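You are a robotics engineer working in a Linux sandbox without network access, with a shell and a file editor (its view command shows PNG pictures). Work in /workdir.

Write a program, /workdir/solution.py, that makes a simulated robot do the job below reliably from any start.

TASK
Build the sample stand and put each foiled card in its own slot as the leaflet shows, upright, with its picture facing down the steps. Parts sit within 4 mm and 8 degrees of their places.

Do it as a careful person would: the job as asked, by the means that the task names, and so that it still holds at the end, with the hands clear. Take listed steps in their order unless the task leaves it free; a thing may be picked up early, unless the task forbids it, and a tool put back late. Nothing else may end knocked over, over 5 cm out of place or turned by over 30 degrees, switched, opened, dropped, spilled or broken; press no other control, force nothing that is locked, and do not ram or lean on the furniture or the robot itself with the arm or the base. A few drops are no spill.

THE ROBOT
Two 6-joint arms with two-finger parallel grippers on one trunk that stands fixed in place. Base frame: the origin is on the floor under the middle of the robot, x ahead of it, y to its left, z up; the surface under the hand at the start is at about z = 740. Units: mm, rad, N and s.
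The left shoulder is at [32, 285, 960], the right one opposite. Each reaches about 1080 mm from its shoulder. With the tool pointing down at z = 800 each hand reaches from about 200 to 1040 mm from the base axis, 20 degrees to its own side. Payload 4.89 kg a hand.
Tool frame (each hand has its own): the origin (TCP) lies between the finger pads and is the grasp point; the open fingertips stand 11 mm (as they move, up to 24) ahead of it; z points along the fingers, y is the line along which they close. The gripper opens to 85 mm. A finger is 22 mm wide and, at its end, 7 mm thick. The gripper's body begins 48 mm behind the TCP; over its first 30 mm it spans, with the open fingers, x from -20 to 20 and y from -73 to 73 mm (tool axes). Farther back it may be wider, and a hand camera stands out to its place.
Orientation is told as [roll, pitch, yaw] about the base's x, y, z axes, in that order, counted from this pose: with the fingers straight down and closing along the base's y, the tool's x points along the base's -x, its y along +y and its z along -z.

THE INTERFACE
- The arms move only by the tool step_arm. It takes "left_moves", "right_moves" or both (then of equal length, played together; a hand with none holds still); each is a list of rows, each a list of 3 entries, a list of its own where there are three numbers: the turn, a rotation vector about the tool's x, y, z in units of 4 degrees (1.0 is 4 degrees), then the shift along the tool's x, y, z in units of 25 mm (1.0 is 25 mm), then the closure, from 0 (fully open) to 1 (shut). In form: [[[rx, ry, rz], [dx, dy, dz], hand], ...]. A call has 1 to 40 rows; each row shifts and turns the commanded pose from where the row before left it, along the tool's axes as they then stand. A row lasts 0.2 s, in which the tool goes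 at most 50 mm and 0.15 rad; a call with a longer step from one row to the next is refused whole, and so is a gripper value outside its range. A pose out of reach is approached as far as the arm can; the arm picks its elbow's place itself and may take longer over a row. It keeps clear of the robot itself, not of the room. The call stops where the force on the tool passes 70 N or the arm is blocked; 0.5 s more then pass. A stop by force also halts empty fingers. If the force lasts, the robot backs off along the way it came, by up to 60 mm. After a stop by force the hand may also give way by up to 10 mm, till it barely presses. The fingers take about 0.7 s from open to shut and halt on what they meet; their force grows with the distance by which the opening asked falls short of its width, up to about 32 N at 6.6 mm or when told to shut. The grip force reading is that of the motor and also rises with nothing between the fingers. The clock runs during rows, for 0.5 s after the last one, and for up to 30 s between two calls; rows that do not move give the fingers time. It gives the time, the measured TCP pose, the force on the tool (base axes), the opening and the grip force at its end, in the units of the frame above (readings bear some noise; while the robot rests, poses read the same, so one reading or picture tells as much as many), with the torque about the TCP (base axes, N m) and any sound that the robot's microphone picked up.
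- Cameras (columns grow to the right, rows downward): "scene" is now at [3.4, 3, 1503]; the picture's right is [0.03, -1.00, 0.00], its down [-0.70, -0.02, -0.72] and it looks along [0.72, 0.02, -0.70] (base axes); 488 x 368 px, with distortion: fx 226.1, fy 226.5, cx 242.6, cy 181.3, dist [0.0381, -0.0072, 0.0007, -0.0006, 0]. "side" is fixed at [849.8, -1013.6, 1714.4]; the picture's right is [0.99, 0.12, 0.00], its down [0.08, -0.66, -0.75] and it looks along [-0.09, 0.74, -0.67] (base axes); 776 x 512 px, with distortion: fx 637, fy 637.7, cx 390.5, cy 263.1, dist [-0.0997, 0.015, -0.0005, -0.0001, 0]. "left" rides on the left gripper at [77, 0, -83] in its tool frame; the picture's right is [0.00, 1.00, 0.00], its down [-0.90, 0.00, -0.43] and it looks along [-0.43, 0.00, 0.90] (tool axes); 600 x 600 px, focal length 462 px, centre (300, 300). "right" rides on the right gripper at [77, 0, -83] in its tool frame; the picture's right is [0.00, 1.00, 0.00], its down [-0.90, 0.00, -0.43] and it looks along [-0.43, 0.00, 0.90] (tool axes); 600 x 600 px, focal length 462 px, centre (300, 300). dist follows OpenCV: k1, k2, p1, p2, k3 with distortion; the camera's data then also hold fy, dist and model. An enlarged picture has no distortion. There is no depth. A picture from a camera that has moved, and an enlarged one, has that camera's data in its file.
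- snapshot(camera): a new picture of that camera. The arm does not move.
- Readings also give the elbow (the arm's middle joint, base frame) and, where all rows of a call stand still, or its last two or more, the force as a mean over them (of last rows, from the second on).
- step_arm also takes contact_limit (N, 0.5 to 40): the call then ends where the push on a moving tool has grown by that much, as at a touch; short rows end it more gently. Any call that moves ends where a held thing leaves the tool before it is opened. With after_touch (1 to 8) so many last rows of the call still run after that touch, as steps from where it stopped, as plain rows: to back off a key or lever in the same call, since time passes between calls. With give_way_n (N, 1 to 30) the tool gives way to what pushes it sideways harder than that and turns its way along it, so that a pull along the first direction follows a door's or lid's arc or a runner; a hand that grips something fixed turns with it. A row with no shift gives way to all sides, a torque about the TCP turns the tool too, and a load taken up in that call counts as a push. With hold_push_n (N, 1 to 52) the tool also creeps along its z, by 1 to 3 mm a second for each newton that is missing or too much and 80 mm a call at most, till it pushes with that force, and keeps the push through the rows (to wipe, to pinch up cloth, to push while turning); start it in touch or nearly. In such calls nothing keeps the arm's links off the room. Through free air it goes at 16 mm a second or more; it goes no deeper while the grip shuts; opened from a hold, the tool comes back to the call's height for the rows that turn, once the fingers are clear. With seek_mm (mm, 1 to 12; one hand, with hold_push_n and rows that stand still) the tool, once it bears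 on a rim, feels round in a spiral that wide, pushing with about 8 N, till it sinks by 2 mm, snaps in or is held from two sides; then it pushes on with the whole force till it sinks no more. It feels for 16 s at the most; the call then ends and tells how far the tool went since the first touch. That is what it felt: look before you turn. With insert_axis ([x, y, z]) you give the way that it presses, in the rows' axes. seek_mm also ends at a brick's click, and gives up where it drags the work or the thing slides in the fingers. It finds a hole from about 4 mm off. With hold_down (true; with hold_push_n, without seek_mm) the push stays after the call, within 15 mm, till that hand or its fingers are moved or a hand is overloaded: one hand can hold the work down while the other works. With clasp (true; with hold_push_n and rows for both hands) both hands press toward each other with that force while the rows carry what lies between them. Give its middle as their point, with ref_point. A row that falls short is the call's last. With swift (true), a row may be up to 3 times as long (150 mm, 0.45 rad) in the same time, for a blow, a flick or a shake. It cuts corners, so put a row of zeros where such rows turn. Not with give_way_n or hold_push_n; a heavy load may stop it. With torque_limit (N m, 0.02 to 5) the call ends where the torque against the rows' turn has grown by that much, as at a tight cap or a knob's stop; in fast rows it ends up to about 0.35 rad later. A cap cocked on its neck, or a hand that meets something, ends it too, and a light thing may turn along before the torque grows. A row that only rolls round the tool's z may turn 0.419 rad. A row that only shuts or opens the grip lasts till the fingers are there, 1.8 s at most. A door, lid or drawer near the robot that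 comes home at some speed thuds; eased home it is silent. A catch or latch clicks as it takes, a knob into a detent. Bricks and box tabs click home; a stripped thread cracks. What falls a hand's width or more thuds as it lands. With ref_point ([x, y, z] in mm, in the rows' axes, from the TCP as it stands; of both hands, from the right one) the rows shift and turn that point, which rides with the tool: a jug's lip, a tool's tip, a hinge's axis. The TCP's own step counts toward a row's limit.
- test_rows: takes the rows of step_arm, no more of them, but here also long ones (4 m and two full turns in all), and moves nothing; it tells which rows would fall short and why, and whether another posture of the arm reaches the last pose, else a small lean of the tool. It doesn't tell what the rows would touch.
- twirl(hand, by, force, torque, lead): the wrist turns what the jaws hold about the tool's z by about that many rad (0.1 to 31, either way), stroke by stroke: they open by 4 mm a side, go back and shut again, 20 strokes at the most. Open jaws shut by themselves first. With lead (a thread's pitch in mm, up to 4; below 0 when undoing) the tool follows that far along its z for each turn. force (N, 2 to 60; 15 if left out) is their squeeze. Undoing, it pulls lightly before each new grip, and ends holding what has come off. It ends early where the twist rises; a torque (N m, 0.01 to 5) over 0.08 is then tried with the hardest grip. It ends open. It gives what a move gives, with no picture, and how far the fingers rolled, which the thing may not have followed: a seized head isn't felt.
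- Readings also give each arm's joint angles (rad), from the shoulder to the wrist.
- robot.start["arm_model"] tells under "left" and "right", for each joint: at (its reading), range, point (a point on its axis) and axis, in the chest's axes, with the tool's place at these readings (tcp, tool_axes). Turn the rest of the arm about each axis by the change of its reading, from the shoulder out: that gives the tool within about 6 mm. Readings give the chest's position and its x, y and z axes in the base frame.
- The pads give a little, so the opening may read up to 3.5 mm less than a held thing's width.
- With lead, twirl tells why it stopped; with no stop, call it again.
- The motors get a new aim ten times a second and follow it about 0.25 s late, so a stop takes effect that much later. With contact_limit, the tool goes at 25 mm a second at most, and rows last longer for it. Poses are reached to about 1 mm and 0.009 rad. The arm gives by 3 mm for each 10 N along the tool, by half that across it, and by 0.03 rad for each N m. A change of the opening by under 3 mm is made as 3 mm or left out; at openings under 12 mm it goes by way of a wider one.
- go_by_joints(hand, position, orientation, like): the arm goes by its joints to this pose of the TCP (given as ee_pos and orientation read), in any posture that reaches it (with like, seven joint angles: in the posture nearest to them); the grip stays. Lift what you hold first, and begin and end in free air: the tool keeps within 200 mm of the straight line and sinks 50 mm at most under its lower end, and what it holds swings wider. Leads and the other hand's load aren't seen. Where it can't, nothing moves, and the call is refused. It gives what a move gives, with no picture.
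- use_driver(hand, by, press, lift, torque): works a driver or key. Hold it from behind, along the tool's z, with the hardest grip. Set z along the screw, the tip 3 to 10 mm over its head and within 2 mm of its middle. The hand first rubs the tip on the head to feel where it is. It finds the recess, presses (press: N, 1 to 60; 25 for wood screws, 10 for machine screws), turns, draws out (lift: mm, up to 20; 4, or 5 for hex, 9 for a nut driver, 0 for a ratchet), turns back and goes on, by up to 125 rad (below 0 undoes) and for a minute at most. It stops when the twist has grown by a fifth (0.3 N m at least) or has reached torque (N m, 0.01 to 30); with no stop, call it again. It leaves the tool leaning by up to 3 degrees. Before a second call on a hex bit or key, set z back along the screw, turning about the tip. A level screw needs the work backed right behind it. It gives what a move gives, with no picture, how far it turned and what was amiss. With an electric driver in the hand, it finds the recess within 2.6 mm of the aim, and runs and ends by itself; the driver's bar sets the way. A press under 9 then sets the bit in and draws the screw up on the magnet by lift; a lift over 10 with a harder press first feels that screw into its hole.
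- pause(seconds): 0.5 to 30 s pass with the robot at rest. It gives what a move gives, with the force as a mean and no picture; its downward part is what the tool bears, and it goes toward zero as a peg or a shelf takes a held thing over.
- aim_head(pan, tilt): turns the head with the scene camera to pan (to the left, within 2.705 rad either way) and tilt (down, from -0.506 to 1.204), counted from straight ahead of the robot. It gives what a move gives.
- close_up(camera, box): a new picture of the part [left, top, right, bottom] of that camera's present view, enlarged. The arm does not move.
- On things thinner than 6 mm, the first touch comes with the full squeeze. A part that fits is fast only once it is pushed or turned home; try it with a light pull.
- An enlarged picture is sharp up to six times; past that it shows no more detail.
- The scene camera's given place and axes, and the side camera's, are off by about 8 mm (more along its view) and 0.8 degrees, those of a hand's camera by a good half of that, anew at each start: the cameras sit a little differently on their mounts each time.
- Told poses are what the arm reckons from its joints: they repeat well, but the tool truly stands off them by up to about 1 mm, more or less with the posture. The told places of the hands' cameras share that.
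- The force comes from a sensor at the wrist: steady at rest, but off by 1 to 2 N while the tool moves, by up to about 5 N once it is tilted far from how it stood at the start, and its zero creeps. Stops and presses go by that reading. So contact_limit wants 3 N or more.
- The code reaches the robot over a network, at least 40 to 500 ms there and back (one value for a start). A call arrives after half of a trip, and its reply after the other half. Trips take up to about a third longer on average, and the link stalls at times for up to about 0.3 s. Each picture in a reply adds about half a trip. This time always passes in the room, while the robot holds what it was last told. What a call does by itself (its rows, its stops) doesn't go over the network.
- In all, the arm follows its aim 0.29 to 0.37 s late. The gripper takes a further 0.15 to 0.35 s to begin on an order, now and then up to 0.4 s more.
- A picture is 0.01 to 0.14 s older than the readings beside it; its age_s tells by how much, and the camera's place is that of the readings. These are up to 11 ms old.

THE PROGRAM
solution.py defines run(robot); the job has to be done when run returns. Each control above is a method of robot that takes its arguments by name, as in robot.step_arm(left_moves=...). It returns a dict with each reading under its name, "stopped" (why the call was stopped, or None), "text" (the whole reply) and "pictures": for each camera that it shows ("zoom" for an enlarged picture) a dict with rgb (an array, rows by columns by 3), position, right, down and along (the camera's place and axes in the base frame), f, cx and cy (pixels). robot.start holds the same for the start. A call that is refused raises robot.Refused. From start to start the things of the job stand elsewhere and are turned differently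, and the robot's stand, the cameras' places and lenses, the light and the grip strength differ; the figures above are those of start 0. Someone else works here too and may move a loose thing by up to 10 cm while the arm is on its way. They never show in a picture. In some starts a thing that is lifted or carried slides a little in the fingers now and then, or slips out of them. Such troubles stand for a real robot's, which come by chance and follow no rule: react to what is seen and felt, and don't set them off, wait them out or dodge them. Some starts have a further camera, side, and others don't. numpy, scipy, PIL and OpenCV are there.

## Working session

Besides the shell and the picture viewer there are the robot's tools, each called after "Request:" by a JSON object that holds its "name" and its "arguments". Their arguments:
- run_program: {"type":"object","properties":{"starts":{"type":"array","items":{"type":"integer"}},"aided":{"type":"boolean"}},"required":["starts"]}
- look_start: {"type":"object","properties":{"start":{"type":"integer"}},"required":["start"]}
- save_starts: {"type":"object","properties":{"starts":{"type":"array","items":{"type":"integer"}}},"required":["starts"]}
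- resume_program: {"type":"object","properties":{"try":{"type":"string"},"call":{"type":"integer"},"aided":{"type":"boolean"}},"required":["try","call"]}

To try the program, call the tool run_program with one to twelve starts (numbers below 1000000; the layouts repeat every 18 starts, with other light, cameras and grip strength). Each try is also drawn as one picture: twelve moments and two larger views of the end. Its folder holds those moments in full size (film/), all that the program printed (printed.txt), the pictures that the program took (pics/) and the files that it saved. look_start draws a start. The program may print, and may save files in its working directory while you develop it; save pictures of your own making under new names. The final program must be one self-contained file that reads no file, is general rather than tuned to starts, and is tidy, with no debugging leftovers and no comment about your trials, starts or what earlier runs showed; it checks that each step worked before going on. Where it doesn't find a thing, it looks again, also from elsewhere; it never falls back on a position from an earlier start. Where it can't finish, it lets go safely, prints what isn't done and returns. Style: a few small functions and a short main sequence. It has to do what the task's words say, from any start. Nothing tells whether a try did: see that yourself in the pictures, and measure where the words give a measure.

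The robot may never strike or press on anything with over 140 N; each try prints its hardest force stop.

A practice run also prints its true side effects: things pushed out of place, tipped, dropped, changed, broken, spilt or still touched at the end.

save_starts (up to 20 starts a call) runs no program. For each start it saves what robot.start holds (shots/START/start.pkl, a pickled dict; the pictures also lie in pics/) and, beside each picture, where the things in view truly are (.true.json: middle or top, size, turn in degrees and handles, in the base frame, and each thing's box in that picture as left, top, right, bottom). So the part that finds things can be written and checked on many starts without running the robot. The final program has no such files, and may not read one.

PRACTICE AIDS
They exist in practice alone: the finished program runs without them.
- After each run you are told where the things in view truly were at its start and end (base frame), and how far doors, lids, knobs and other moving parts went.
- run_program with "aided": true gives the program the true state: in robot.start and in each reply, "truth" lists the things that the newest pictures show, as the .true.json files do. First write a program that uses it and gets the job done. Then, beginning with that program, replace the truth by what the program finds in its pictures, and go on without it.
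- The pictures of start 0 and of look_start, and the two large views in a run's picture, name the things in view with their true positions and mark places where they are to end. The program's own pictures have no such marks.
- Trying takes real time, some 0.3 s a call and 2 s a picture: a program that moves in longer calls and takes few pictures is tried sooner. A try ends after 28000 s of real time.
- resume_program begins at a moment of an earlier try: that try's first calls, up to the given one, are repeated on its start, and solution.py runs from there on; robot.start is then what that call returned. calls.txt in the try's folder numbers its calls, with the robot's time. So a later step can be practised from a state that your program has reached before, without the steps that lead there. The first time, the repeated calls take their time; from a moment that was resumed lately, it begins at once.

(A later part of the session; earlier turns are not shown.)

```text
   SEATED black flower card of step 3 True 0.29 mm 0.70 deg [856.38 -45.35 886.01]
   SEATED cream star card of step 3 True 0.70 mm 0.16 deg [ 856.21 -109.34  886.43]
The stand is built and all nine cards are in their slots.



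                                                                                                                                                                                                                                                                                                                                                                                                                                                                                                                                                                                                                                                                                                                                                                                                                                                                                                                                                                                                                                                                                                                                                                                                                                                                                                                                                                                                                                                                                                                                                                                                                                                                                                                                                                                                                                                                                                                                                                                                                                                                                
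cpu 181.2 calls 421

start 5008: the program ran to its end; ended at 696 s after 356 calls; force stops 0; side effects: none; picture: runs/051_start5008/film.png
truly, at the start (base frame, mm): stepped cheek middle [720.0, 405.0, 798.0], turned -90.0 degrees; stepped cheek middle [886.0, 405.0, 798.0], turned -90.0 degrees; card rail middle [803.0, 340.0, 761.0], turned 0.0 degrees; flower sample middle [753.0, -233.0, 789.0], turned -90.0 degrees; star sample middle [853.0, -147.0, 789.0], turned -90.0 degrees; wreath sample middle [703.0, -147.0, 789.0], turned -90.0 degrees; card rail middle [803.0, 285.0, 761.0], turned 0.0 degrees; star sample middle [803.0, -233.0, 789.0], turned -90.0 degrees; wreath sample middle [903.0, -147.0, 789.0], turned -90.0 degrees; flower sample middle [703.0, -233.0, 789.0], turned -90.0 degrees; card rail middle [803.0, 230.0, 761.0], turned 0.0 degrees; wreath sample middle [803.0, -147.0, 789.0], turned -90.0 degrees; flower sample middle [753.0, -147.0, 789.0], turned -90.0 degrees; star sample middle [853.0, -233.0, 789.0], turned -90.0 degrees; folded blue t-shirt middle [824.0, 575.0, 771.0], turned -89.0 degrees; folded blue t-shirt middle [823.0, 566.0, 750.0], turned -91.0 degrees
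truly, at the end (base frame, mm): stepped cheek middle [813.0, -50.0, 806.0], turned -90.0 degrees; stepped cheek middle [813.0, 160.0, 806.0], turned -90.0 degrees; card rail middle [814.0, 54.0, 825.0], turned 90.0 degrees; flower sample middle [770.0, 118.0, 833.0], turned -90.0 degrees; star sample middle [768.0, 54.0, 833.0], turned -90.0 degrees; wreath sample middle [770.0, -10.0, 833.0], turned -90.0 degrees; card rail middle [857.0, 55.0, 851.0], turned -90.0 degrees; star sample middle [813.0, 118.0, 859.0], turned -90.0 degrees; wreath sample middle [814.0, 54.0, 859.0], turned -90.0 degrees; flower sample middle [811.0, -10.0, 859.0], turned -90.0 degrees; card rail middle [770.0, 54.0, 799.0], turned 90.0 degrees; wreath sample middle [857.0, 119.0, 885.0], turned -90.0 degrees; flower sample middle [857.0, 55.0, 885.0], turned -90.0 degrees; star sample middle [858.0, -9.0, 885.0], turned -90.0 degrees; folded blue t-shirt middle [824.0, 575.0, 771.0], turned -89.0 degrees; folded blue t-shirt middle [823.0, 566.0, 750.0], turned -91.0 degrees
60.68]
   SEATED cream wreath card of step 2 True 0.93 mm 1.05 deg [813.64  54.42 861.23]
   SEATED blue flower card of step 2 True 1.32 mm 0.56 deg [813.79  -9.98 861.63]
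   SEATED blue wreath card of step 3 True 0.36 mm 0.24 deg [857.1  119.4  886.42]
   SEATED black flower card of step 3 True 0.63 mm 0.43 deg [856.99  54.73 886.86]
   SEATED cream star card of step 3 True 0.64 mm 0.59 deg [857.3   -8.56 887.33]
The stand is built and all nine cards are in their slots.



                                                                                                                                                                                                                                                                                                                                                                                                                                                                                                                                                                                                                                                                                                                                                                                                                                                                                                                                                                                                                                                                                                                                                                                                                                                                                                                                                                                                                                                                                                                                                                                                                                                                                                                                                                                                                                                                                                                                                                                                                                                                                
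cpu 134.7 calls 357

start 5009: the program ran to its end; ended at 670 s after 341 calls; force stops 0; side effects: none; picture: runs/051_start5009/film.png
truly, at the start (base frame, mm): stepped cheek middle [720.0, 305.0, 798.0], turned -90.0 degrees; stepped cheek middle [886.0, 305.0, 798.0], turned -90.0 degrees; card rail middle [908.0, 264.0, 761.0], turned 174.0 degrees; flower sample middle [753.0, -333.0, 789.0], turned -90.0 degrees; star sample middle [853.0, -247.0, 789.0], turned -90.0 degrees; wreath sample middle [703.0, -247.0, 789.0], turned -90.0 degrees; card rail middle [803.0, 185.0, 761.0], turned 0.0 degrees; star sample middle [803.0, -333.0, 789.0], turned -90.0 degrees; wreath sample middle [903.0, -247.0, 789.0], turned -90.0 degrees; flower sample middle [703.0, -333.0, 789.0], turned -90.0 degrees; card rail middle [803.0, 130.0, 761.0], turned 0.0 degrees; wreath sample middle [803.0, -247.0, 789.0], turned -90.0 degrees; flower sample middle [753.0, -247.0, 789.0], turned -90.0 degrees; star sample middle [853.0, -333.0, 789.0], turned -90.0 degrees; work board middle [803.0, -25.0, 752.0], turned -90.0 degrees; stand plinth middle [813.0, -45.0, 761.0], turned -90.0 degrees
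truly, at the end (base frame, mm): stepped cheek middle [813.0, -150.0, 806.0], turned -90.0 degrees; stepped cheek middle [813.0, 60.0, 806.0], turned -90.0 degrees; card rail middle [856.0, -44.0, 851.0], turned 90.0 degrees; flower sample middle [771.0, 18.0, 833.0], turned -90.0 degrees; star sample middle [767.0, -46.0, 833.0], turned -90.0 degrees; wreath sample middle [769.0, -110.0, 833.0], turned -90.0 degrees; card rail middle [769.0, -46.0, 799.0], turned 90.0 degrees; star sample middle [813.0, 19.0, 859.0], turned -90.0 degrees; wreath sample middle [813.0, -45.0, 859.0], turned -90.0 degrees; flower sample middle [811.0, -109.0, 859.0], turned -90.0 degrees; card rail middle [813.0, -45.0, 825.0], turned 90.0 degrees; wreath sample middle [856.0, 20.0, 885.0], turned -90.0 degrees; flower sample middle [856.0, -44.0, 885.0], turned -90.0 degrees; star sample middle [856.0, -108.0, 885.0], turned -90.0 degrees; folded blue t-shirt middle [824.0, 475.0, 771.0], turned -89.0 degrees; folded blue t-shirt middle [823.0, 466.0, 750.0], turned -91.0 degrees
49]
   SEATED cream wreath card of step 2 True 1.28 mm 1.72 deg [812.97 -45.38 861.75]
   SEATED blue flower card of step 2 True 1.22 mm 0.37 deg [ 813.77 -109.06  861.14]
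   SEATED blue wreath card of step 3 True 0.33 mm 0.34 deg [856.17  19.79 886.25]
   SEATED black flower card of step 3 True 0.34 mm 0.13 deg [855.71 -44.23 886.49]
   SEATED cream star card of step 3 True 0.77 mm 0.53 deg [ 855.7 -108.3  887.1]
The stand is built and all nine cards are in their slots.



                                                                                                                                                                                                                                                                                                                                                                                                                                                                                                                                                                                                                                                                                                                                                                                                                                                                                                                                                                                                                                                                                                                                                                                                                                                                                                                                                                                                                                                                                                                                                                                                                                                                                                                                                                                                                                                                                                                                                                                                                                                                                
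cpu 133.0 calls 342

start 5010: the program ran to its end; ended at 779 s after 375 calls; force stops 0; side effects: none; picture: runs/051_start5010/film.png
truly, at the start (base frame, mm): stepped cheek middle [720.0, 255.0, 798.0], turned -90.0 degrees; stepped cheek middle [886.0, 255.0, 798.0], turned -90.0 degrees; card rail middle [803.0, 190.0, 761.0], turned 0.0 degrees; flower sample middle [753.0, -383.0, 789.0], turned -90.0 degrees; star sample middle [853.0, -297.0, 789.0], turned -90.0 degrees; wreath sample middle [703.0, -297.0, 789.0], turned -90.0 degrees; card rail middle [821.0, 139.0, 761.0], turned 177.0 degrees; star sample middle [803.0, -383.0, 789.0], turned -90.0 degrees; wreath sample middle [903.0, -297.0, 789.0], turned -90.0 degrees; flower sample middle [703.0, -383.0, 789.0], turned -90.0 degrees; card rail middle [803.0, 80.0, 761.0], turned 0.0 degrees; wreath sample middle [803.0, -297.0, 789.0], turned -90.0 degrees; flower sample middle [753.0, -297.0, 789.0], turned -90.0 degrees; star sample middle [853.0, -383.0, 789.0], turned -90.0 degrees; work board middle [803.0, -75.0, 752.0], turned -90.0 degrees; stand plinth middle [813.0, -95.0, 761.0], turned -90.0 degrees
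truly, at the end (base frame, mm): stepped cheek middle [814.0, -200.0, 806.0], turned -90.0 degrees; stepped cheek middle [813.0, 10.0, 806.0], turned -90.0 degrees; card rail middle [814.0, -95.0, 825.0], turned -90.0 degrees; flower sample middle [769.0, -31.0, 833.0], turned -90.0 degrees; star sample middle [769.0, -95.0, 833.0], turned -90.0 degrees; wreath sample middle [770.0, -159.0, 833.0], turned -90.0 degrees; card rail middle [858.0, -95.0, 851.0], turned -90.0 degrees; star sample middle [814.0, -31.0, 859.0], turned -90.0 degrees; wreath sample middle [814.0, -95.0, 859.0], turned -90.0 degrees; flower sample middle [814.0, -159.0, 859.0], turned -90.0 degrees; card rail middle [770.0, -95.0, 799.0], turned 90.0 degrees; wreath sample middle [855.0, -31.0, 885.0], turned -90.0 degrees; flower sample middle [858.0, -96.0, 885.0], turned -90.0 degrees; star sample middle [858.0, -159.0, 885.0], turned -90.0 degrees; folded blue t-shirt middle [824.0, 425.0, 771.0], turned -89.0 degrees; folded blue t-shirt middle [823.0, 417.0, 750.0], turned -91.0 degrees

   SEATED cream wreath card of step 2 True 1.71 mm 0.90 deg [815.29 -95.36 859.87]
   SEATED blue flower card of step 2 True 2.83 mm 2.22 deg [ 811.38 -158.66  860.35]
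   SEATED blue wreath card of step 3 True 2.89 mm 4.57 deg [854.09 -31.17 884.8 ]
   SEATED black flower card of step 3 True 0.61 mm 1.09 deg [856.73 -95.79 885.35]
   SEATED cream star card of step 3 True 0.88 mm 1.02 deg [ 856.79 -159.59  886.37]
The stand is built and all nine cards are in their slots.



                                                                                                                                                                                                                                                                                                                                                                                                                                                                                                                                                                                                                                                                                                                                                                                                                                                                                                                                                                                                                                                                                                                                                                                                                                                                                                                                                                                                                                                                                                                                                                                                                                                                                                                                                                                                                                                                                                                                                                                                                                                                                
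cpu 138.3 calls 376

start 5011: the program ran to its end; ended at 1482 s after 600 calls; force stops 1, the hardest at 70 N; side effects: none; picture: runs/051_start5011/film.png
truly, at the start (base frame, mm): stepped cheek middle [720.0, 305.0, 798.0], turned -90.0 degrees; stepped cheek middle [886.0, 305.0, 798.0], turned -90.0 degrees; card rail middle [803.0, 240.0, 761.0], turned 0.0 degrees; flower sample middle [753.0, -333.0, 789.0], turned -90.0 degrees; star sample middle [853.0, -247.0, 789.0], turned -90.0 degrees; wreath sample middle [703.0, -247.0, 789.0], turned -90.0 degrees; card rail middle [728.0, 185.0, 761.0], turned -11.0 degrees; star sample middle [803.0, -333.0, 789.0], turned -90.0 degrees; wreath sample middle [903.0, -247.0, 789.0], turned -90.0 degrees; flower sample middle [703.0, -333.0, 789.0], turned -90.0 degrees; card rail middle [803.0, 130.0, 761.0], turned 0.0 degrees; wreath sample middle [803.0, -247.0, 789.0], turned -90.0 degrees; flower sample middle [753.0, -247.0, 789.0], turned -90.0 degrees; star sample middle [853.0, -333.0, 789.0], turned -90.0 degrees; stand plinth middle [813.0, -45.0, 761.0], turned -90.0 degrees; work board middle [803.0, -25.0, 752.0], turned -90.0 degrees
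truly, at the end (base frame, mm): stepped cheek middle [813.0, -150.0, 806.0], turned -90.0 degrees; stepped cheek middle [813.0, 59.0, 806.0], turned -90.0 degrees; card rail middle [857.0, -45.0, 851.0], turned -90.0 degrees; flower sample middle [770.0, 18.0, 833.0], turned -90.0 degrees; star sample middle [769.0, -46.0, 833.0], turned -90.0 degrees; wreath sample middle [769.0, -110.0, 833.0], turned -90.0 degrees; card rail middle [769.0, -46.0, 799.0], turned 90.0 degrees; star sample middle [810.0, 19.0, 859.0], turned -90.0 degrees; wreath sample middle [813.0, -46.0, 859.0], turned -90.0 degrees; flower sample middle [814.0, -109.0, 859.0], turned -90.0 degrees; card rail middle [813.0, -45.0, 825.0], turned 90.0 degrees; wreath sample middle [859.0, 18.0, 885.0], turned -90.0 degrees; flower sample middle [857.0, -45.0, 885.0], turned -90.0 degrees; star sample middle [857.0, -109.0, 885.0], turned -90.0 degrees; folded blue t-shirt middle [824.0, 475.0, 771.0], turned -89.0 degrees; folded blue t-shirt middle [823.0, 466.0, 750.0], turned -91.0 degrees

   SEATED cream wreath card of step 2 True 2.93 mm 2.13 deg [811.56 -45.94 861.68]
   SEATED blue flower card of step 2 True 2.37 mm 2.38 deg [ 811.53 -109.07  860.21]
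   SEATED blue wreath card of step 3 True 3.08 mm 2.06 deg [859.61  18.22 885.82]
   SEATED black flower card of step 3 True 0.60 mm 1.01 deg [857.08 -45.02 885.41]
   SEATED cream star card of step 3 True 1.29 mm 0.46 deg [ 855.76 -109.38  886.48]
The stand is built and all nine cards are in their slots.



                                                                                                                                                                                                                                                                                                                                                                                                                                                                                                                                                                                                                                                                                                                                                                                                                                                                                                                                                                                                                                                                                                                                                                                                                                                                                                                                                                                                                                                                                                                                                                                                                                                                                                                                                                                                                                                                                                                                                                                                                                                                                
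cpu 375.4 calls 601
```

```bash
cd /workdir; python3 dropsum.py 051_ | uniq -c; grep -n "STOP" runs/051_start5005/printed.txt runs/051_start5011/printed.txt | grep -v touch | cut -c1-250
```

```text
      1 == 051_start5000
      1    !! the left cheek does not sit right.
      1    seen cheek [10 85 66] n [ 0.  1. -0.] up [-0.  0.  1.]
      1    The stand is built and all nine cards are in their slots.
      1 == 051_start5001
      1    !! the cheek does not go into its place.
      1    The stand is built and all nine cards are in their slots.
      1 == 051_start5002
      1    !! the right hand was stopped: stopped in row 11 (right hand): the held thing left the tool; the command
      1    seen blue, star [ -33 -168   59] n [-1. -0.  0.] up [0.  0.2 1. ]
      1    The stand is built and all nine cards are in their slots.
      1 == 051_start5003
      1    !! the rail is not where it was.
      1    !! the right hand was stopped: stopped in row 12 (right hand): the held thing left the tool; the command
      1    seen blue, flower [ -21 -169   59] n [-1. -0.  0.] up [0.  0.4 0.9]
      1    The stand is built and all nine cards are in their slots.
      1 == 051_start5004
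      1    The stand is built and all nine cards are in their slots.
      1 == 051_start5005
      1    !! the left hand was stopped: stopped in row 6 (left hand): the held thing left the tool; the commanded 
      1    !! the card is not where it was.
      1    !! the right hand was stopped: stopped in row 7 (right hand): the held thing left the tool; the commande
      1    seen cream, wreath [  51 -222   28] n [ 0.1  0.  -1. ] up [-1.   0.  -0.1]
      1    seen cream, wreath [  41 -223   27] n [-0. -0. -1.] up [-1. -0.  0.]
      2    slid
      1    !! the cream wreath card of step 2 does not sit right.
      1    seen cream, wreath [ 10 -21 121] n [1. 0. 0.] up [ 0. -0. -1.]
      2    handover
      1    The stand is built and all nine cards are in their slots.
      1 == 051_start5006
      1    !! the rail is not where it was.
      1    The stand is built and all nine cards are in their slots.
      1 == 051_start5007
      1    !! the rail is not where it was.
      1    seen rail [  0 265  22] n [0.  1.  0.1] up [ 0.  -0.1  1. ]
      1    !! the card is not where it was.
      1    The stand is built and all nine cards are in their slots.
      1 == 051_start5008
      1    The stand is built and all nine cards are in their slots.
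      1 == 051_start5009
      1    The stand is built and all nine cards are in their slots.
      1 == 051_start5010
      1    !! the blue wreath card of step 3 does not show the right side.
      1    seen blue, wreath [ 52  44 146] n [-1.   0.  -0.1] up [-0.1 -0.   1. ]
      1    The stand is built and all nine cards are in their slots.
      1 == 051_start5011
      1    !! the right hand was stopped: stopped in row 11 (right hand): the held thing left the tool; the command
      1    seen cream, star [  10 -214   27] n [-0.  0. -1.] up [-1. -0.  0.]
      1    seen cream, star [  -9 -222   27] n [-0.  0. -1.] up [-1. -0.  0.]
      2    slid
      1    seen cream, star [ -17 -220   27] n [-0.  0. -1.] up [-1.  -0.2  0. ]
      1    slid
      1    seen cream, star [ -95 -228   27] n [ 0.  0. -1.] up [-1.  -0.2 -0. ]
      1    slid
      1    seen cream, star [-107 -250   26] n [ 0.  0. -1.] up [-1.  -0.2 -0. ]
      1    slid
      1    scoop
      1    !! the card is not in the grip.
      1    seen cream, star [ -34 -242   27] n [-0.  0. -1.] up [-1.  -0.2  0. ]
      1    seen cream, star [ -96 -259   27] n [-0. -0. -1.] up [-1.  -0.2  0. ]
      1    slid
      1    scoop
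      2    handover
      1    The stand is built and all nine cards are in their slots.
runs/051_start5005/printed.txt:63:   #45 STOP stopped in row 3 (left hand): it sank and bears again, or is held from two sides
runs/051_start5005/printed.txt:90:   #78 STOP stopped in row 6 (left hand): the held thing left the tool
runs/051_start5005/printed.txt:285:   #319 STOP stopped in row 7 (right hand): the held thing left the tool
runs/051_start5005/printed.txt:389:   #433 STOP stopped in row 19 (right hand): the force on the tool passed its limit at 70 N (the readings are from after the stop)
runs/051_start5011/printed.txt:315:   #347 STOP stopped in row 11 (right hand): the held thing left the tool
runs/051_start5011/printed.txt:341:   #373 STOP stopped in row 21 (right hand): the force on the tool passed its limit at 70 N (the readings are from after the stop)
```

```bash
cd /workdir && sed -n 340,420p runs/051_start5005/printed.txt | grep -v "search\|fit(" | cut -c1-220; cat drg.py
```

```text
   #377 feel went [ 0.1  0.8 -1.1] left 0.24 F [0.0, 1.2, 0.0] T [-0.14, -0.03, -0.04] miss -0.04 | -0.23 0.01
   #378 feel went [ 0.1  0.1 -1.7] left 0.33 F [-0.2, 1.5, -0.2] T [-0.18, -0.04, -0.03] miss 0.06 | -0.36 -0.15
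   #379 feel went [-0.2  0.1 -3.4] left 0.46 F [-0.4, 1.0, 0.2] T [-0.13, -0.05, -0.04] miss 0.12 | 0.39 0.11
   #380 feel went [ 0.1 -0.1 -3.4] left 0.71 F [-0.4, 1.0, 0.3] T [-0.13, -0.06, -0.05] miss 0.02 | 0.29 0.01
   #381 STOP stopped in row 14 (right hand): touch
   #381 feel went [ 0.1  0.1 -9.4] left 1.31 F [0.4, 1.1, 0.7] T [-0.12, 0.04, 0.01] miss 0.30 | 0.17 -0.05
   #382 grip 14 -> 14.1  0.0 N  F [0.1, 1.3, 0.4]
   SEATED blue wreath card of step 3 True 0.26 mm 0.52 deg [857.5   67.06 886.61]
PLAN card ('black', 'flower') [ 751.97 -197.62  751.9 ] right tool z [-0.01  0.38 -0.93] x [ 0.   -0.93 -0.38] tips [ 0.  0. 23.] dir [ 0.38  0.   -0.92] spare 215
   #389 feel went [  1.3  22.3 -56.1] left 1.64 F [0.1, 0.8, 0.1] T [-0.11, -0.01, 0.0] 
   #390 grip 0 -> 2.4  27.0 N  F [-1.4, 1.1, 0.6]
   #396 feel went [ -0.9   0.  -14.1] left 0.26 F [-0.2, 0.6, -0.2] T [-0.07, -0.04, -0.01] 
   #399 feel went [ 0.1  0.  -1.8] left 0.22 F [0.3, 1.2, 0.0] T [-0.15, 0.04, 0.01] miss -0.08 | 0.11 0.03
   #400 feel went [-0.1  0.  -2.1] left 0.14 F [0.0, 0.9, -0.1] T [-0.11, -0.01, -0.01] miss -0.08 | 0.21 0.13
   #401 feel went [-0.1  0.  -2. ] left 0.10 F [0.3, 1.2, 0.0] T [-0.16, 0.04, 0.01] miss -0.08 | 0.31 0.23
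   #402 feel went [ 0.  -0.4 -4.9] left 0.42 F [0.0, 0.9, -0.1] T [-0.12, 0.01, -0.01] miss -0.48 | 0.31 0.23
   #403 feel went [ 0.  -0.5 -8.4] left 1.57 F [-0.1, 1.7, 1.8] T [-0.1, 0.0, 0.01] miss -0.98 | 0.30 0.22
   #404 grip 14 -> 14.1  0.0 N  F [0.3, 0.9, -0.2]
   SEATED black flower card of step 3 True 0.46 mm 0.24 deg [856.73   3.08 886.59]
PLAN card ('cream', 'star') [ 853.55 -284.18  751.98] right tool z [ 0.01  0.13 -0.99] x [-0.   -0.99 -0.13] tips [ 0.  0. 20.] dir [ 0.13  0.   -0.99] spare 119
   #411 feel went [ -0.1   7.6 -62.6] left 0.83 F [0.3, 0.2, 0.1] T [-0.04, 0.04, 0.01] 
   #412 grip 0 -> 2.4  26.8 N  F [0.3, 0.1, 0.2]
   #418 feel went [  0.    0.  -12.9] left 0.33 F [-0.2, 0.0, 0.0] T [0.0, -0.02, -0.02] 
   #421 feel went [-0.3  0.  -2. ] left 0.30 F [-0.5, 0.4, -0.3] T [-0.06, -0.06, -0.01] miss -0.31 | 0.40 0.26
   #422 feel went [-0.2  0.  -2. ] left 0.20 F [0.2, 0.6, 0.3] T [-0.1, 0.02, -0.01] miss 0.27 | 0.22 0.00
   #423 feel went [ 0.4  0.  -1.9] left 0.41 F [0.1, 0.4, -0.1] T [-0.05, 0.01, 0.0] miss -0.10 | -0.18 -0.39
   #424 feel went [ 0.   0.1 -5.2] left 0.10 F [0.0, 0.0, 0.1] T [-0.02, 0.0, 0.0] miss -0.00 | -0.23 -0.33
   #425 STOP stopped in row 13 (right hand): touch
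   #425 feel went [-0.1 -0.1 -8.6] left 1.41 F [0.0, 0.9, 0.8] T [-0.13, -0.03, 0.01] miss -0.10 | -0.13 -0.23
   #426 grip 14 -> 14.1  0.1 N  F [0.0, 0.9, 0.1]
   SEATED cream star card of step 3 True 0.57 mm 0.42 deg [856.73 -60.27 887.07]
   #431 feel went [  0.3  -0.1 -58.4] left 0.77 F [-0.2, 0.6, 0.2] T [-0.09, -0.02, 0.0] 
   #432 STOP stopped in row 10 (right hand): touch
   #432 feel went [ 0.1 -0.1 -6.5] left 9.94 F [0.1, 0.2, 1.1] T [-0.02, 0.02, 0.0] 
   #433 STOP stopped in row 19 (right hand): the force on the tool passed its limit at 70 N (the readings are from after the stop)
   SEATED cream flower card of step 1 True 0.61 mm 0.64 deg [768.01  68.17 834.66]
   SEATED blue star card of step 1 True 0.72 mm 0.16 deg [768.03   4.57 834.55]
   SEATED black wreath card of step 1 True 0.62 mm 0.59 deg [767.87 -59.93 834.83]
   SEATED black star card of step 2 True 0.41 mm 2.13 deg [812.29  67.48 859.73]
   SEATED blue flower card of step 2 True 1.13 mm 0.32 deg [811.87 -60.23 860.87]
   SEATED blue wreath card of step 3 True 0.28 mm 0.57 deg [856.74  67.86 886.38]
   SEATED black flower card of step 3 True 0.61 mm 0.36 deg [855.98   3.49 886.36]
   SEATED cream star card of step 3 True 0.81 mm 0.54 deg [855.88 -60.07 886.91]
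AGAIN card ('cream', 'wreath') [ 844.23 -197.95  766.7 ] normal [-0.02 -0.01 -1.  ] up [-1.   -0.    0.02]
AGAIN lacking [] built 13
SLID True [ 854.16 -197.63  767.65] [-95.41  -0.26  89.63] -> [ 789.43 -211.98  764.84] [-95.74  -0.35  89.72] up [-0.99  0.01 -0.1 ]
   #456 feel went [ -1.8   0.7 -60.2] left 1.50 F [-0.1, 0.3, -0.2] T [-0.04, -0.02, 0.01] 
   #457 STOP stopped in row 8 (right hand): touch
   #457 feel went [ 1.4  0.9 -5.6] left 9.72 F [0.3, 0.3, 0.7] T [-0.04, 0.02, 0.01] 
   SEATED cream flower card of step 1 True 0.77 mm 0.54 deg [767.29  68.09 834.49]
   SEATED blue star card of step 1 True 0.87 mm 0.16 deg [767.2    4.54 834.45]
   SEATED black wreath card of step 1 True 0.79 mm 0.50 deg [767.1  -59.85 834.61]
   SEATED black star card of step 2 True 0.52 mm 2.40 deg [811.73  67.43 859.37]
   SEATED blue flower card of step 2 True 1.83 mm 0.61 deg [810.76 -60.16 860.75]
   SEATED blue wreath card of step 3 True 0.50 mm 0.69 deg [856.14  67.8  885.98]
   SEATED black flower card of step 3 True 0.87 mm 0.30 deg [855.3    3.49 885.98]
import sys,glob,pickle,numpy as np
from scipy.spatial.transform import Rotation as R
np.set_printoptions(precision=1,suppress=True,linewidth=170)
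for run in sys.argv[1:]:
  for d in sorted(glob.glob(f'runs/{run}*')):
    log=pickle.load(open(d+'/log.pkl','rb'));print('==',d);prev=None
    for i,(n,k,r) in enumerate(log):
        if n=='step_arm':
            h='left' if 'left_moves' in k else 'right'
            if k.get('contact_limit',0)>4:
                rows=k[h+'_moves']
                print(i,h[0],k.get('hold_push_n'),'rows',len(rows),'len %.0f'%sum(25*np.linalg.norm(x[1]) for x in rows),'turn %.0f'%sum(4*x[0][2] for x in rows),'from',np.array(prev[h+'_ee_pos']),'went',np.subtract(r[h+'_ee_pos'],prev[h+'_ee_pos']),'dyaw %.0f'%np.degrees(r[h+'_orientation'][2]-prev[h+'_orientation'][2]),'F',r[h+'_contact_force'],'w',r[h+'_gripper_width'],(r['stopped'] or '')[:18])
            if r['stopped'] and 'changed by as much' not in r['stopped']: print('   ',i,r['stopped'][:100])
            prev=r
```

```bash
cd /workdir && python3 drg.py 051_start5005; python3 drg.py 051_start5011; sed -n 315,520p runs/051_start5011/printed.txt | grep -v "search\|fit(\|SEATED" | cut -c1-220
```

```text
== runs/051_start5005
    45 stopped in row 3 (left hand): it sank and bears again, or is held from two sides; the commanded pose
    78 stopped in row 6 (left hand): the held thing left the tool; the commanded pose is now the measured o
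    319 stopped in row 7 (right hand): the held thing left the tool; the commanded pose is now the measured 
433 r 16 rows 36 len 174 turn 0 from [ 854.8 -198.1  790.4] went [-64.8 -14.7  -2.5] dyaw 0 F [-1.5, 0.0, 1.8] w 0.0 stopped in row 19 
    433 stopped in row 19 (right hand): the force on the tool passed its limit at 70 N (the readings are fro
458 r 16 rows 36 len 164 turn -0 from [ 844.7 -198.   790.2] went [-154.8  -41.6   -2.2] dyaw 0 F [9.2, 2.5, 15.4] w 0.0 
== runs/051_start5011
    347 stopped in row 11 (right hand): the held thing left the tool; the commanded pose is now the measured
373 r 16 rows 31 len 137 turn -0 from [ 812.  -238.9  790.1] went [-69.5 -28.2  -2.2] dyaw 1 F [-1.9, -0.4, 2.3] w 0.0 stopped in row 21 
    373 stopped in row 21 (right hand): the force on the tool passed its limit at 70 N (the readings are fro
398 r 16 rows 26 len 116 turn -0 from [ 794.  -247.4  790. ] went [-104.1  -43.    -2.2] dyaw 0 F [7.9, 4.0, 15.9] w 0.0 
423 r 16 rows 31 len 132 turn 0 from [ 793.4 -248.6  790. ] went [-104.   -74.2   -2.5] dyaw -1 F [7.6, 6.4, 15.9] w 0.0 
448 r 16 rows 26 len 101 turn -0 from [ 785.7 -245.7  790. ] went [-96.5  -9.   -0.1] dyaw -0 F [6.1, 1.6, 14.9] w 0.0 
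473 r 16 rows 14 len 43 turn 0 from [ 707.5 -253.2  790.1] went [-19.1 -33.6  -0.5] dyaw 0 F [2.3, 8.3, 16.0] w 0.0 
528 r 16 rows 21 len 86 turn 0 from [ 767.8 -266.4  790. ] went [-78.5 -22.6  -0.3] dyaw -0 F [6.5, 2.7, 15.2] w 0.0 
   #347 STOP stopped in row 11 (right hand): the held thing left the tool
   #347 heard: thud
Setback: the right hand was stopped: stopped in row 11 (right hand): the held thing left the tool; the commanded pose is now the measured one.
   #348 grip 10 -> 9.9  0.1 N  F [-1.0, 0.0, 0.5]
AGAIN card ('cream', 'star') [ 812.41 -239.19  766.04] normal [-0.02  0.   -1.  ] up [-1.   -0.04  0.02]
AGAIN lacking [] built 13
   #371 feel went [ -2.5  -0.2 -61.2] left 1.98 F [-0.9, -0.3, 0.6] T [0.03, -0.13, -0.01] 
   #372 STOP stopped in row 9 (right hand): touch
   #372 feel went [ 1.2  0.1 -5. ] left 9.87 F [-0.7, -0.2, 1.3] T [0.0, -0.12, -0.01] 
   #373 STOP stopped in row 21 (right hand): the force on the tool passed its limit at 70 N (the readings are from after the stop)
AGAIN card ('cream', 'star') [ 793.28 -247.05  766.64] normal [-0.02  0.   -1.  ] up [-1.   -0.03  0.02]
AGAIN lacking [] built 13
SLID True [ 812.41 -239.19  766.04] [-89.07  -0.11  92.28] -> [ 742.06 -266.    763.31] [-90.06  -0.4   92.22] up [-1.   -0.04 -0.  ]
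   #396 feel went [  0.4  -0.2 -58.3] left 0.94 F [-0.8, -0.3, 0.8] T [0.04, -0.13, -0.02] 
   #397 STOP stopped in row 10 (right hand): touch
   #397 feel went [ 0.3  0.  -7. ] left 9.79 F [-0.6, 0.2, 1.4] T [-0.03, -0.11, -0.02] 
AGAIN card ('cream', 'star') [ 792.95 -247.96  766.48] normal [-0.02  0.   -1.  ] up [-1.    0.01  0.02]
AGAIN lacking [] built 13
SLID True [ 793.28 -247.05  766.64] [-88.9   -0.21  91.45] -> [ 689.49 -289.7   769.3 ] [-88.7   -0.41  91.7 ] up [-1.   -0.03  0.02]
   #421 feel went [  2.2  -1.7 -58.3] left 1.51 F [-0.6, 0.0, 0.3] T [0.0, -0.09, -0.01] 
   #422 STOP stopped in row 11 (right hand): touch
   #422 feel went [-0.8 -0.1 -6.9] left 9.78 F [-0.9, 0.4, 1.3] T [-0.05, -0.14, -0.01] 
AGAIN card ('cream', 'star') [ 785.84 -244.86  766.49] normal [-0.02  0.01 -1.  ] up [-0.98 -0.18  0.02]
AGAIN lacking [] built 13
SLID True [ 792.95 -247.96  766.48] [-89.02  -0.1   89.42] -> [ 689.47 -321.3   769.55] [-89.3   -0.05  89.12] up [-1.    0.02  0.01]
   #446 feel went [ -1.2  -0.3 -60.8] left 1.07 F [-1.0, 0.2, 0.7] T [-0.02, -0.15, -0.01] 
   #447 STOP stopped in row 9 (right hand): touch
   #447 feel went [ 0.1 -0.1 -5.5] left 9.80 F [-0.5, 0.3, 1.2] T [-0.02, -0.09, -0.01] 
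AGAIN card ('cream', 'star') [ 707.27 -253.14  766.02] normal [ 0.    0.01 -1.  ] up [-0.99 -0.15 -0.  ]
AGAIN lacking [] built 13
SLID True [ 785.84 -244.86  766.49] [-89.01  -0.71 100.55] -> [ 689.78 -255.84  766.18] [-90.57  -0.6   99.01] up [-0.99 -0.16 -0.01]
   #471 feel went [  0.6  -0.3 -60.4] left 1.49 F [-0.8, 0.3, 0.9] T [-0.04, -0.13, -0.02] 
   #472 STOP stopped in row 10 (right hand): touch
   #472 feel went [-0.8  0.8 -5.5] left 9.86 F [-0.4, 0.1, 1.3] T [0.02, -0.1, -0.03] 
AGAIN card ('cream', 'star') [ 695.44 -275.56  765.61] normal [ 0.  0. -1.] up [-0.99 -0.16 -0.  ]
AGAIN lacking [] built 13
SLID True [ 707.27 -253.14  766.02] [-90.14  -0.35  98.71] -> [ 688.07 -285.95  765.15] [-91.13  -0.4   98.64] up [-0.99 -0.15 -0.02]
PLAN card ('cream', 'star') SCOOP right tool z [ 0.89  0.15 -0.42] x [ 0.16 -0.99  0.  ] tips [ 0.  0. 51.] dir [ 0.  0. -1.] spare 443 [ 671.54 -279.48  803.43]
   #496 feel went [ 46.5   6.8 -20.3] left 1.06 F [-1.0, -3.8, 0.7] T [0.17, 0.11, 0.41] 
   #497 STOP stopped in row 20 (right hand): touch
   #497 feel went [13.2  2.7 -5.9] left 1.49 F [-0.8, -3.8, 0.8] T [0.18, 0.11, 0.41] 
   #498 feel went [4.1 0.3 0.8] left 0.92 F [-1.1, -3.6, 0.4] T [0.16, 0.09, 0.37] 
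   #500 grip 24 -> 23.9  0.0 N  F [-0.4, -3.6, 0.2]
   #501 feel went [ 27.2   4.4 -12.8] left 0.41 F [-0.6, -3.6, 0.4] T [0.18, 0.11, 0.38] 
   #502 grip 0 -> 0.0  32.6 N  F [-0.8, -3.7, 0.6]
Setback: the card is not in the grip.
   #503 grip 10 -> 9.9  0.1 N  F [-0.8, -3.8, 0.5]
AGAIN card ('cream', 'star') [ 768.08 -266.94  766.21] normal [-0.02  0.01 -1.  ] up [-0.98 -0.22  0.02]
AGAIN lacking [] built 13
   #526 feel went [  1.6   0.1 -60.6] left 1.34 F [-0.8, 0.5, 0.7] T [-0.08, -0.12, -0.05] 
   #527 STOP stopped in row 10 (right hand): touch
   #527 feel went [-1.1 -0.1 -5.4] left 9.78 F [-0.7, 0.4, 1.3] T [-0.06, -0.11, -0.04] 
AGAIN card ('cream', 'star') [ 707.04 -284.16  765.94] normal [-0. -0. -1.] up [-0.97 -0.25  0.  ]
AGAIN lacking [] built 13
SLID True [ 768.08 -266.94  766.21] [-88.93  -0.7  102.49] -> [ 689.85 -288.46  766.62] [-89.13  -0.81 103.82] up [-0.97 -0.24  0.02]
PLAN card ('cream', 'star') SCOOP right tool z [ 0.91 -0.01 -0.42] x [ 0.01  1.   -0.  ] tips [ 5.  0. 54.] dir [-0.26  0.   -0.97] spare 428 [ 678.84 -283.85  804.01]
   #551 feel went [ 44.3  -1.4 -22.6] left 0.52 F [-1.2, -3.5, 1.1] T [0.17, 0.16, 0.41] 
   #552 STOP stopped in row 20 (right hand): touch
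   #552 feel went [13.9 -0.2 -5.8] left 0.91 F [-0.3, -2.9, 1.9] T [0.15, 0.13, 0.36] 
   #553 feel went [2.8 0.1 1.1] left 0.93 F [-1.8, -3.3, 0.8] T [0.15, 0.1, 0.37] 
   #555 grip 24 -> 23.6  0.0 N  F [-1.0, -3.3, 0.9]
   #556 feel went [ 27.5  -0.4 -12.8] left 0.34 F [-1.1, -3.0, 1.5] T [0.14, 0.25, 0.34] 
   #557 grip 0 -> 2.3  35.8 N  F [-1.3, -3.4, 1.6]
HANDOVER from tips [ 5. -0. 54.] dir [-0.26  0.   -0.97] to left tips [-18.   0.  18.] dir [ 0.97  0.   -0.26]
   #565 feel went [  0.3 -32.5 -54.1] left 0.94 F [-0.1, 0.7, 1.2] T [0.04, 0.01, 0.06] 
```

```bash
cd /workdir && grep -n -B32 -A6 "left cheek does not sit" runs/051_start5000/printed.txt | cut -c1-210; grep -n "cheek" runs/051_start5000/printed.txt | grep -E "SEATED|AGAIN|PLAN" | cut -c1-200
```

```text
56-   #40 feel went [ 0.1  1.2 -2.2] left 0.30 F [2.1, 0.6, -1.2] T [-0.14, 0.15, -0.01] miss 0.17 | -0.49 0.85
57-   #41 feel went [ 0.4 -1.2 -2.4] left 0.60 F [1.3, 0.8, -0.8] T [-0.17, 0.11, -0.06] miss 0.51 | -0.08 -0.24
58-   #42 feel went [ 0.   1.5 -0.9] left 0.51 F [2.0, 0.7, -1.5] T [-0.17, 0.13, -0.05] miss 0.17 | 0.53 0.29
59-   #43 STOP stopped in row 11 (left hand): touch
60-   #43 feel went [ 0.3 -0.6 -3.3] left 2.22 F [0.7, 0.6, -0.8] T [-0.17, 0.11, -0.04] miss 0.37 | -0.07 -0.31
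61-   #44 STOP stopped in row 3 (left hand): it sank and bears again, or is held from two sides
62-   #45 STOP stopped in row 2 (left hand): touch
63-   #45 feel went [-0.1 -0.1  0. ] left 1.51 F [1.7, 0.5, 0.5] T [-0.17, 0.05, -0.09] miss -0.22 | 0.45 -0.22
64-   #46 grip 21 -> 21.6  0.0 N  F [1.4, 0.8, -0.6]
65-   #49 fit(2 views) cheek 0.45 d=0.47 -0.67 -0.69 0.14 -0.04 -0.19 | plinth 0.69 d=-0.75 -0.07 -0.01 -0.02 0.24 -0.02 | cam 0.00 d=-0.00 0.05 0.09 -0.03 -0.02 0.00
66-   SEATED right cheek True 1.25 mm 0.77 deg [ 863.73 -149.81  806.11]
67-PLAN cheek None [936.74 305.86 752.28] left tool z [ 0.13  0.   -0.99] x [-0.99 -0.   -0.13] tips [10.  0. 25.] dir [ 0.13  0.   -0.99] spare 59
68-   #51 search(1 views) cheek 0.72 d=-0.46 -0.48 -0.38 -0.01 0.00 -0.02
69-   #53 feel went [  8.1   0.9 -62.8] left 0.70 F [-0.6, 0.6, 0.5] T [-0.1, -0.06, 0.02] 
70-   #54 grip 0 -> 12.0  22.4 N  F [-0.7, -0.6, 0.0]
71-   #58 fit(2 views) plinth 0.83 d=1.26 -0.25 -0.11 -0.18 0.06 -0.26 | cam 0.00 d=-0.02 0.01 -0.02 0.01 -0.01 0.00
72-   #58 search(2 views) cheek* 0.65 d=0.00 -0.00 -0.31 -0.00 0.00 0.00
73-   #58 fit(2 views) cheek* 0.65 d=0.00 -0.03 0.02 -0.04 0.00 0.05 | plinth 0.84 d=0.03 -0.04 -0.12 -0.08 -0.02 -0.06 | cam 0.00 d=0.00 0.06 -0.02 -0.00 0.00 -0.00
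74-   #60 feel went [ -0.1   0.1 -14.5] left 0.39 F [-0.1, 0.4, -1.3] T [-0.07, 0.0, -0.01] 
75-   #62 fit(3 views) plinth 0.80 d=-0.09 -0.27 0.09 -0.12 0.04 -0.03 | cam 0.00 d=-0.02 0.02 -0.04 0.01 0.00 0.00
76-   #62 fit(3 views) cheek* 0.67 d=0.00 -0.05 -0.91 0.12 0.00 -0.02 | plinth 0.80 d=0.04 0.05 -0.10 -0.00 -0.02 0.01 | cam 0.00 d=-0.08 0.03 -0.15 -0.00 -0.01 -0.01
77-   #63 feel went [-0.1 -0.1 -0.9] left 0.17 F [-0.4, 0.4, -0.3] T [-0.08, -0.04, 0.0] miss -0.08 | -0.37 -0.02
78-   #64 feel went [ 0.2  0.3 -1.2] left 0.88 F [-0.1, 0.5, 0.0] T [-0.09, 0.01, -0.01] miss 0.12 | -0.07 0.28
79-   #65 feel went [ 0.3 -0.8 -3.9] left 0.97 F [-0.5, 0.2, -0.6] T [-0.08, -0.05, 0.01] miss 0.31 | 0.08 0.35
80-   #66 feel went [-0.7 -0.1 -3.1] left 1.18 F [0.0, -0.2, -1.0] T [0.01, -0.02, 0.02] miss -0.39 | -0.02 0.25
81-   #67 STOP stopped in row 5 (left hand): touch
82-   #67 feel went [ 0.5  0.3 -1.8] left 7.17 F [0.6, 0.2, 0.7] T [-0.08, -0.05, 0.0] miss 0.06 | 0.21 0.61
83-   #69 STOP stopped in row 3 (left hand): touch
84-   #69 feel went [-0.3  0.   0.1] left 2.65 F [0.2, 0.2, 0.6] T [0.05, -0.03, -0.04] miss 1.33 | -0.20 0.32
85-   #70 grip 21 -> 21.3  0.1 N  F [-0.2, 0.3, -0.2]
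86-   #73 fit(2 views) cheek 0.62 d=1.15 0.71 -0.03 -0.45 0.09 0.04 | plinth 0.89 d=0.14 0.66 -0.09 0.04 0.05 0.01 | cam 0.00 d=0.04 0.02 0.13 0.01 -0.03 -0.00
87-   SEATED left cheek False 4.00 mm 1.05 deg [864.76  60.13 802.99]
88:Setback: the left cheek does not sit right.
89-   #79 fit(2 views) plinth 0.94 d=-0.09 -1.54 -0.56 0.01 -0.00 -0.00 | cheek 0.91 d=0.46 -1.28 -0.10 0.16 -0.11 0.15 | cam 0.00 d=-0.02 0.01 0.03 -0.02 0.03 -0.00
90-   SEATED right cheek True 0.91 mm 0.43 deg [ 864.1  -151.22  806.02]
91-   #102 fit(13 views) card 0.79 d=-0.42 -1.00 0.35 -0.88 0.07 -0.04 | 0.79 0.88 0.93 0.80 0.87 0.91 0.90 0.76 0.85 0.83 0.86 0.87 0.76
92-   #102 fit(13 views) 
93-AGAIN card ('cream', 'wreath') [ 953.91 -248.13  789.3 ] normal [-1. -0. -0.] up [-0. -0.  1.]
94-AGAIN card ('blue', 'wreath') [ 852.83 -247.93  789.67] normal [-1.    0.    0.01] up [ 0.01 -0.    1.  ]
46:PLAN cheek None [770.12 305.66 752.58] left tool z [ 0.61  0.01 -0.79] x [-0.79 -0.   -0.61] tips [10.  0. 30.] dir [ 0.61  0.   -0.79] spare 340
66:   SEATED right cheek True 1.25 mm 0.77 deg [ 863.73 -149.81  806.11]
67:PLAN cheek None [936.74 305.86 752.28] left tool z [ 0.13  0.   -0.99] x [-0.99 -0.   -0.13] tips [10.  0. 25.] dir [ 0.13  0.   -0.99] spare 59
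87:   SEATED left cheek False 4.00 mm 1.05 deg [864.76  60.13 802.99]
90:   SEATED right cheek True 0.91 mm 0.43 deg [ 864.1  -151.22  806.02]
105:AGAIN cheek None [863.37  59.7  805.7 ] normal [ 0.  1. -0.] up [-0.  0.  1.]
107:   SEATED left cheek True 0.95 mm 0.15 deg [863.37  59.7  805.7 ]
```

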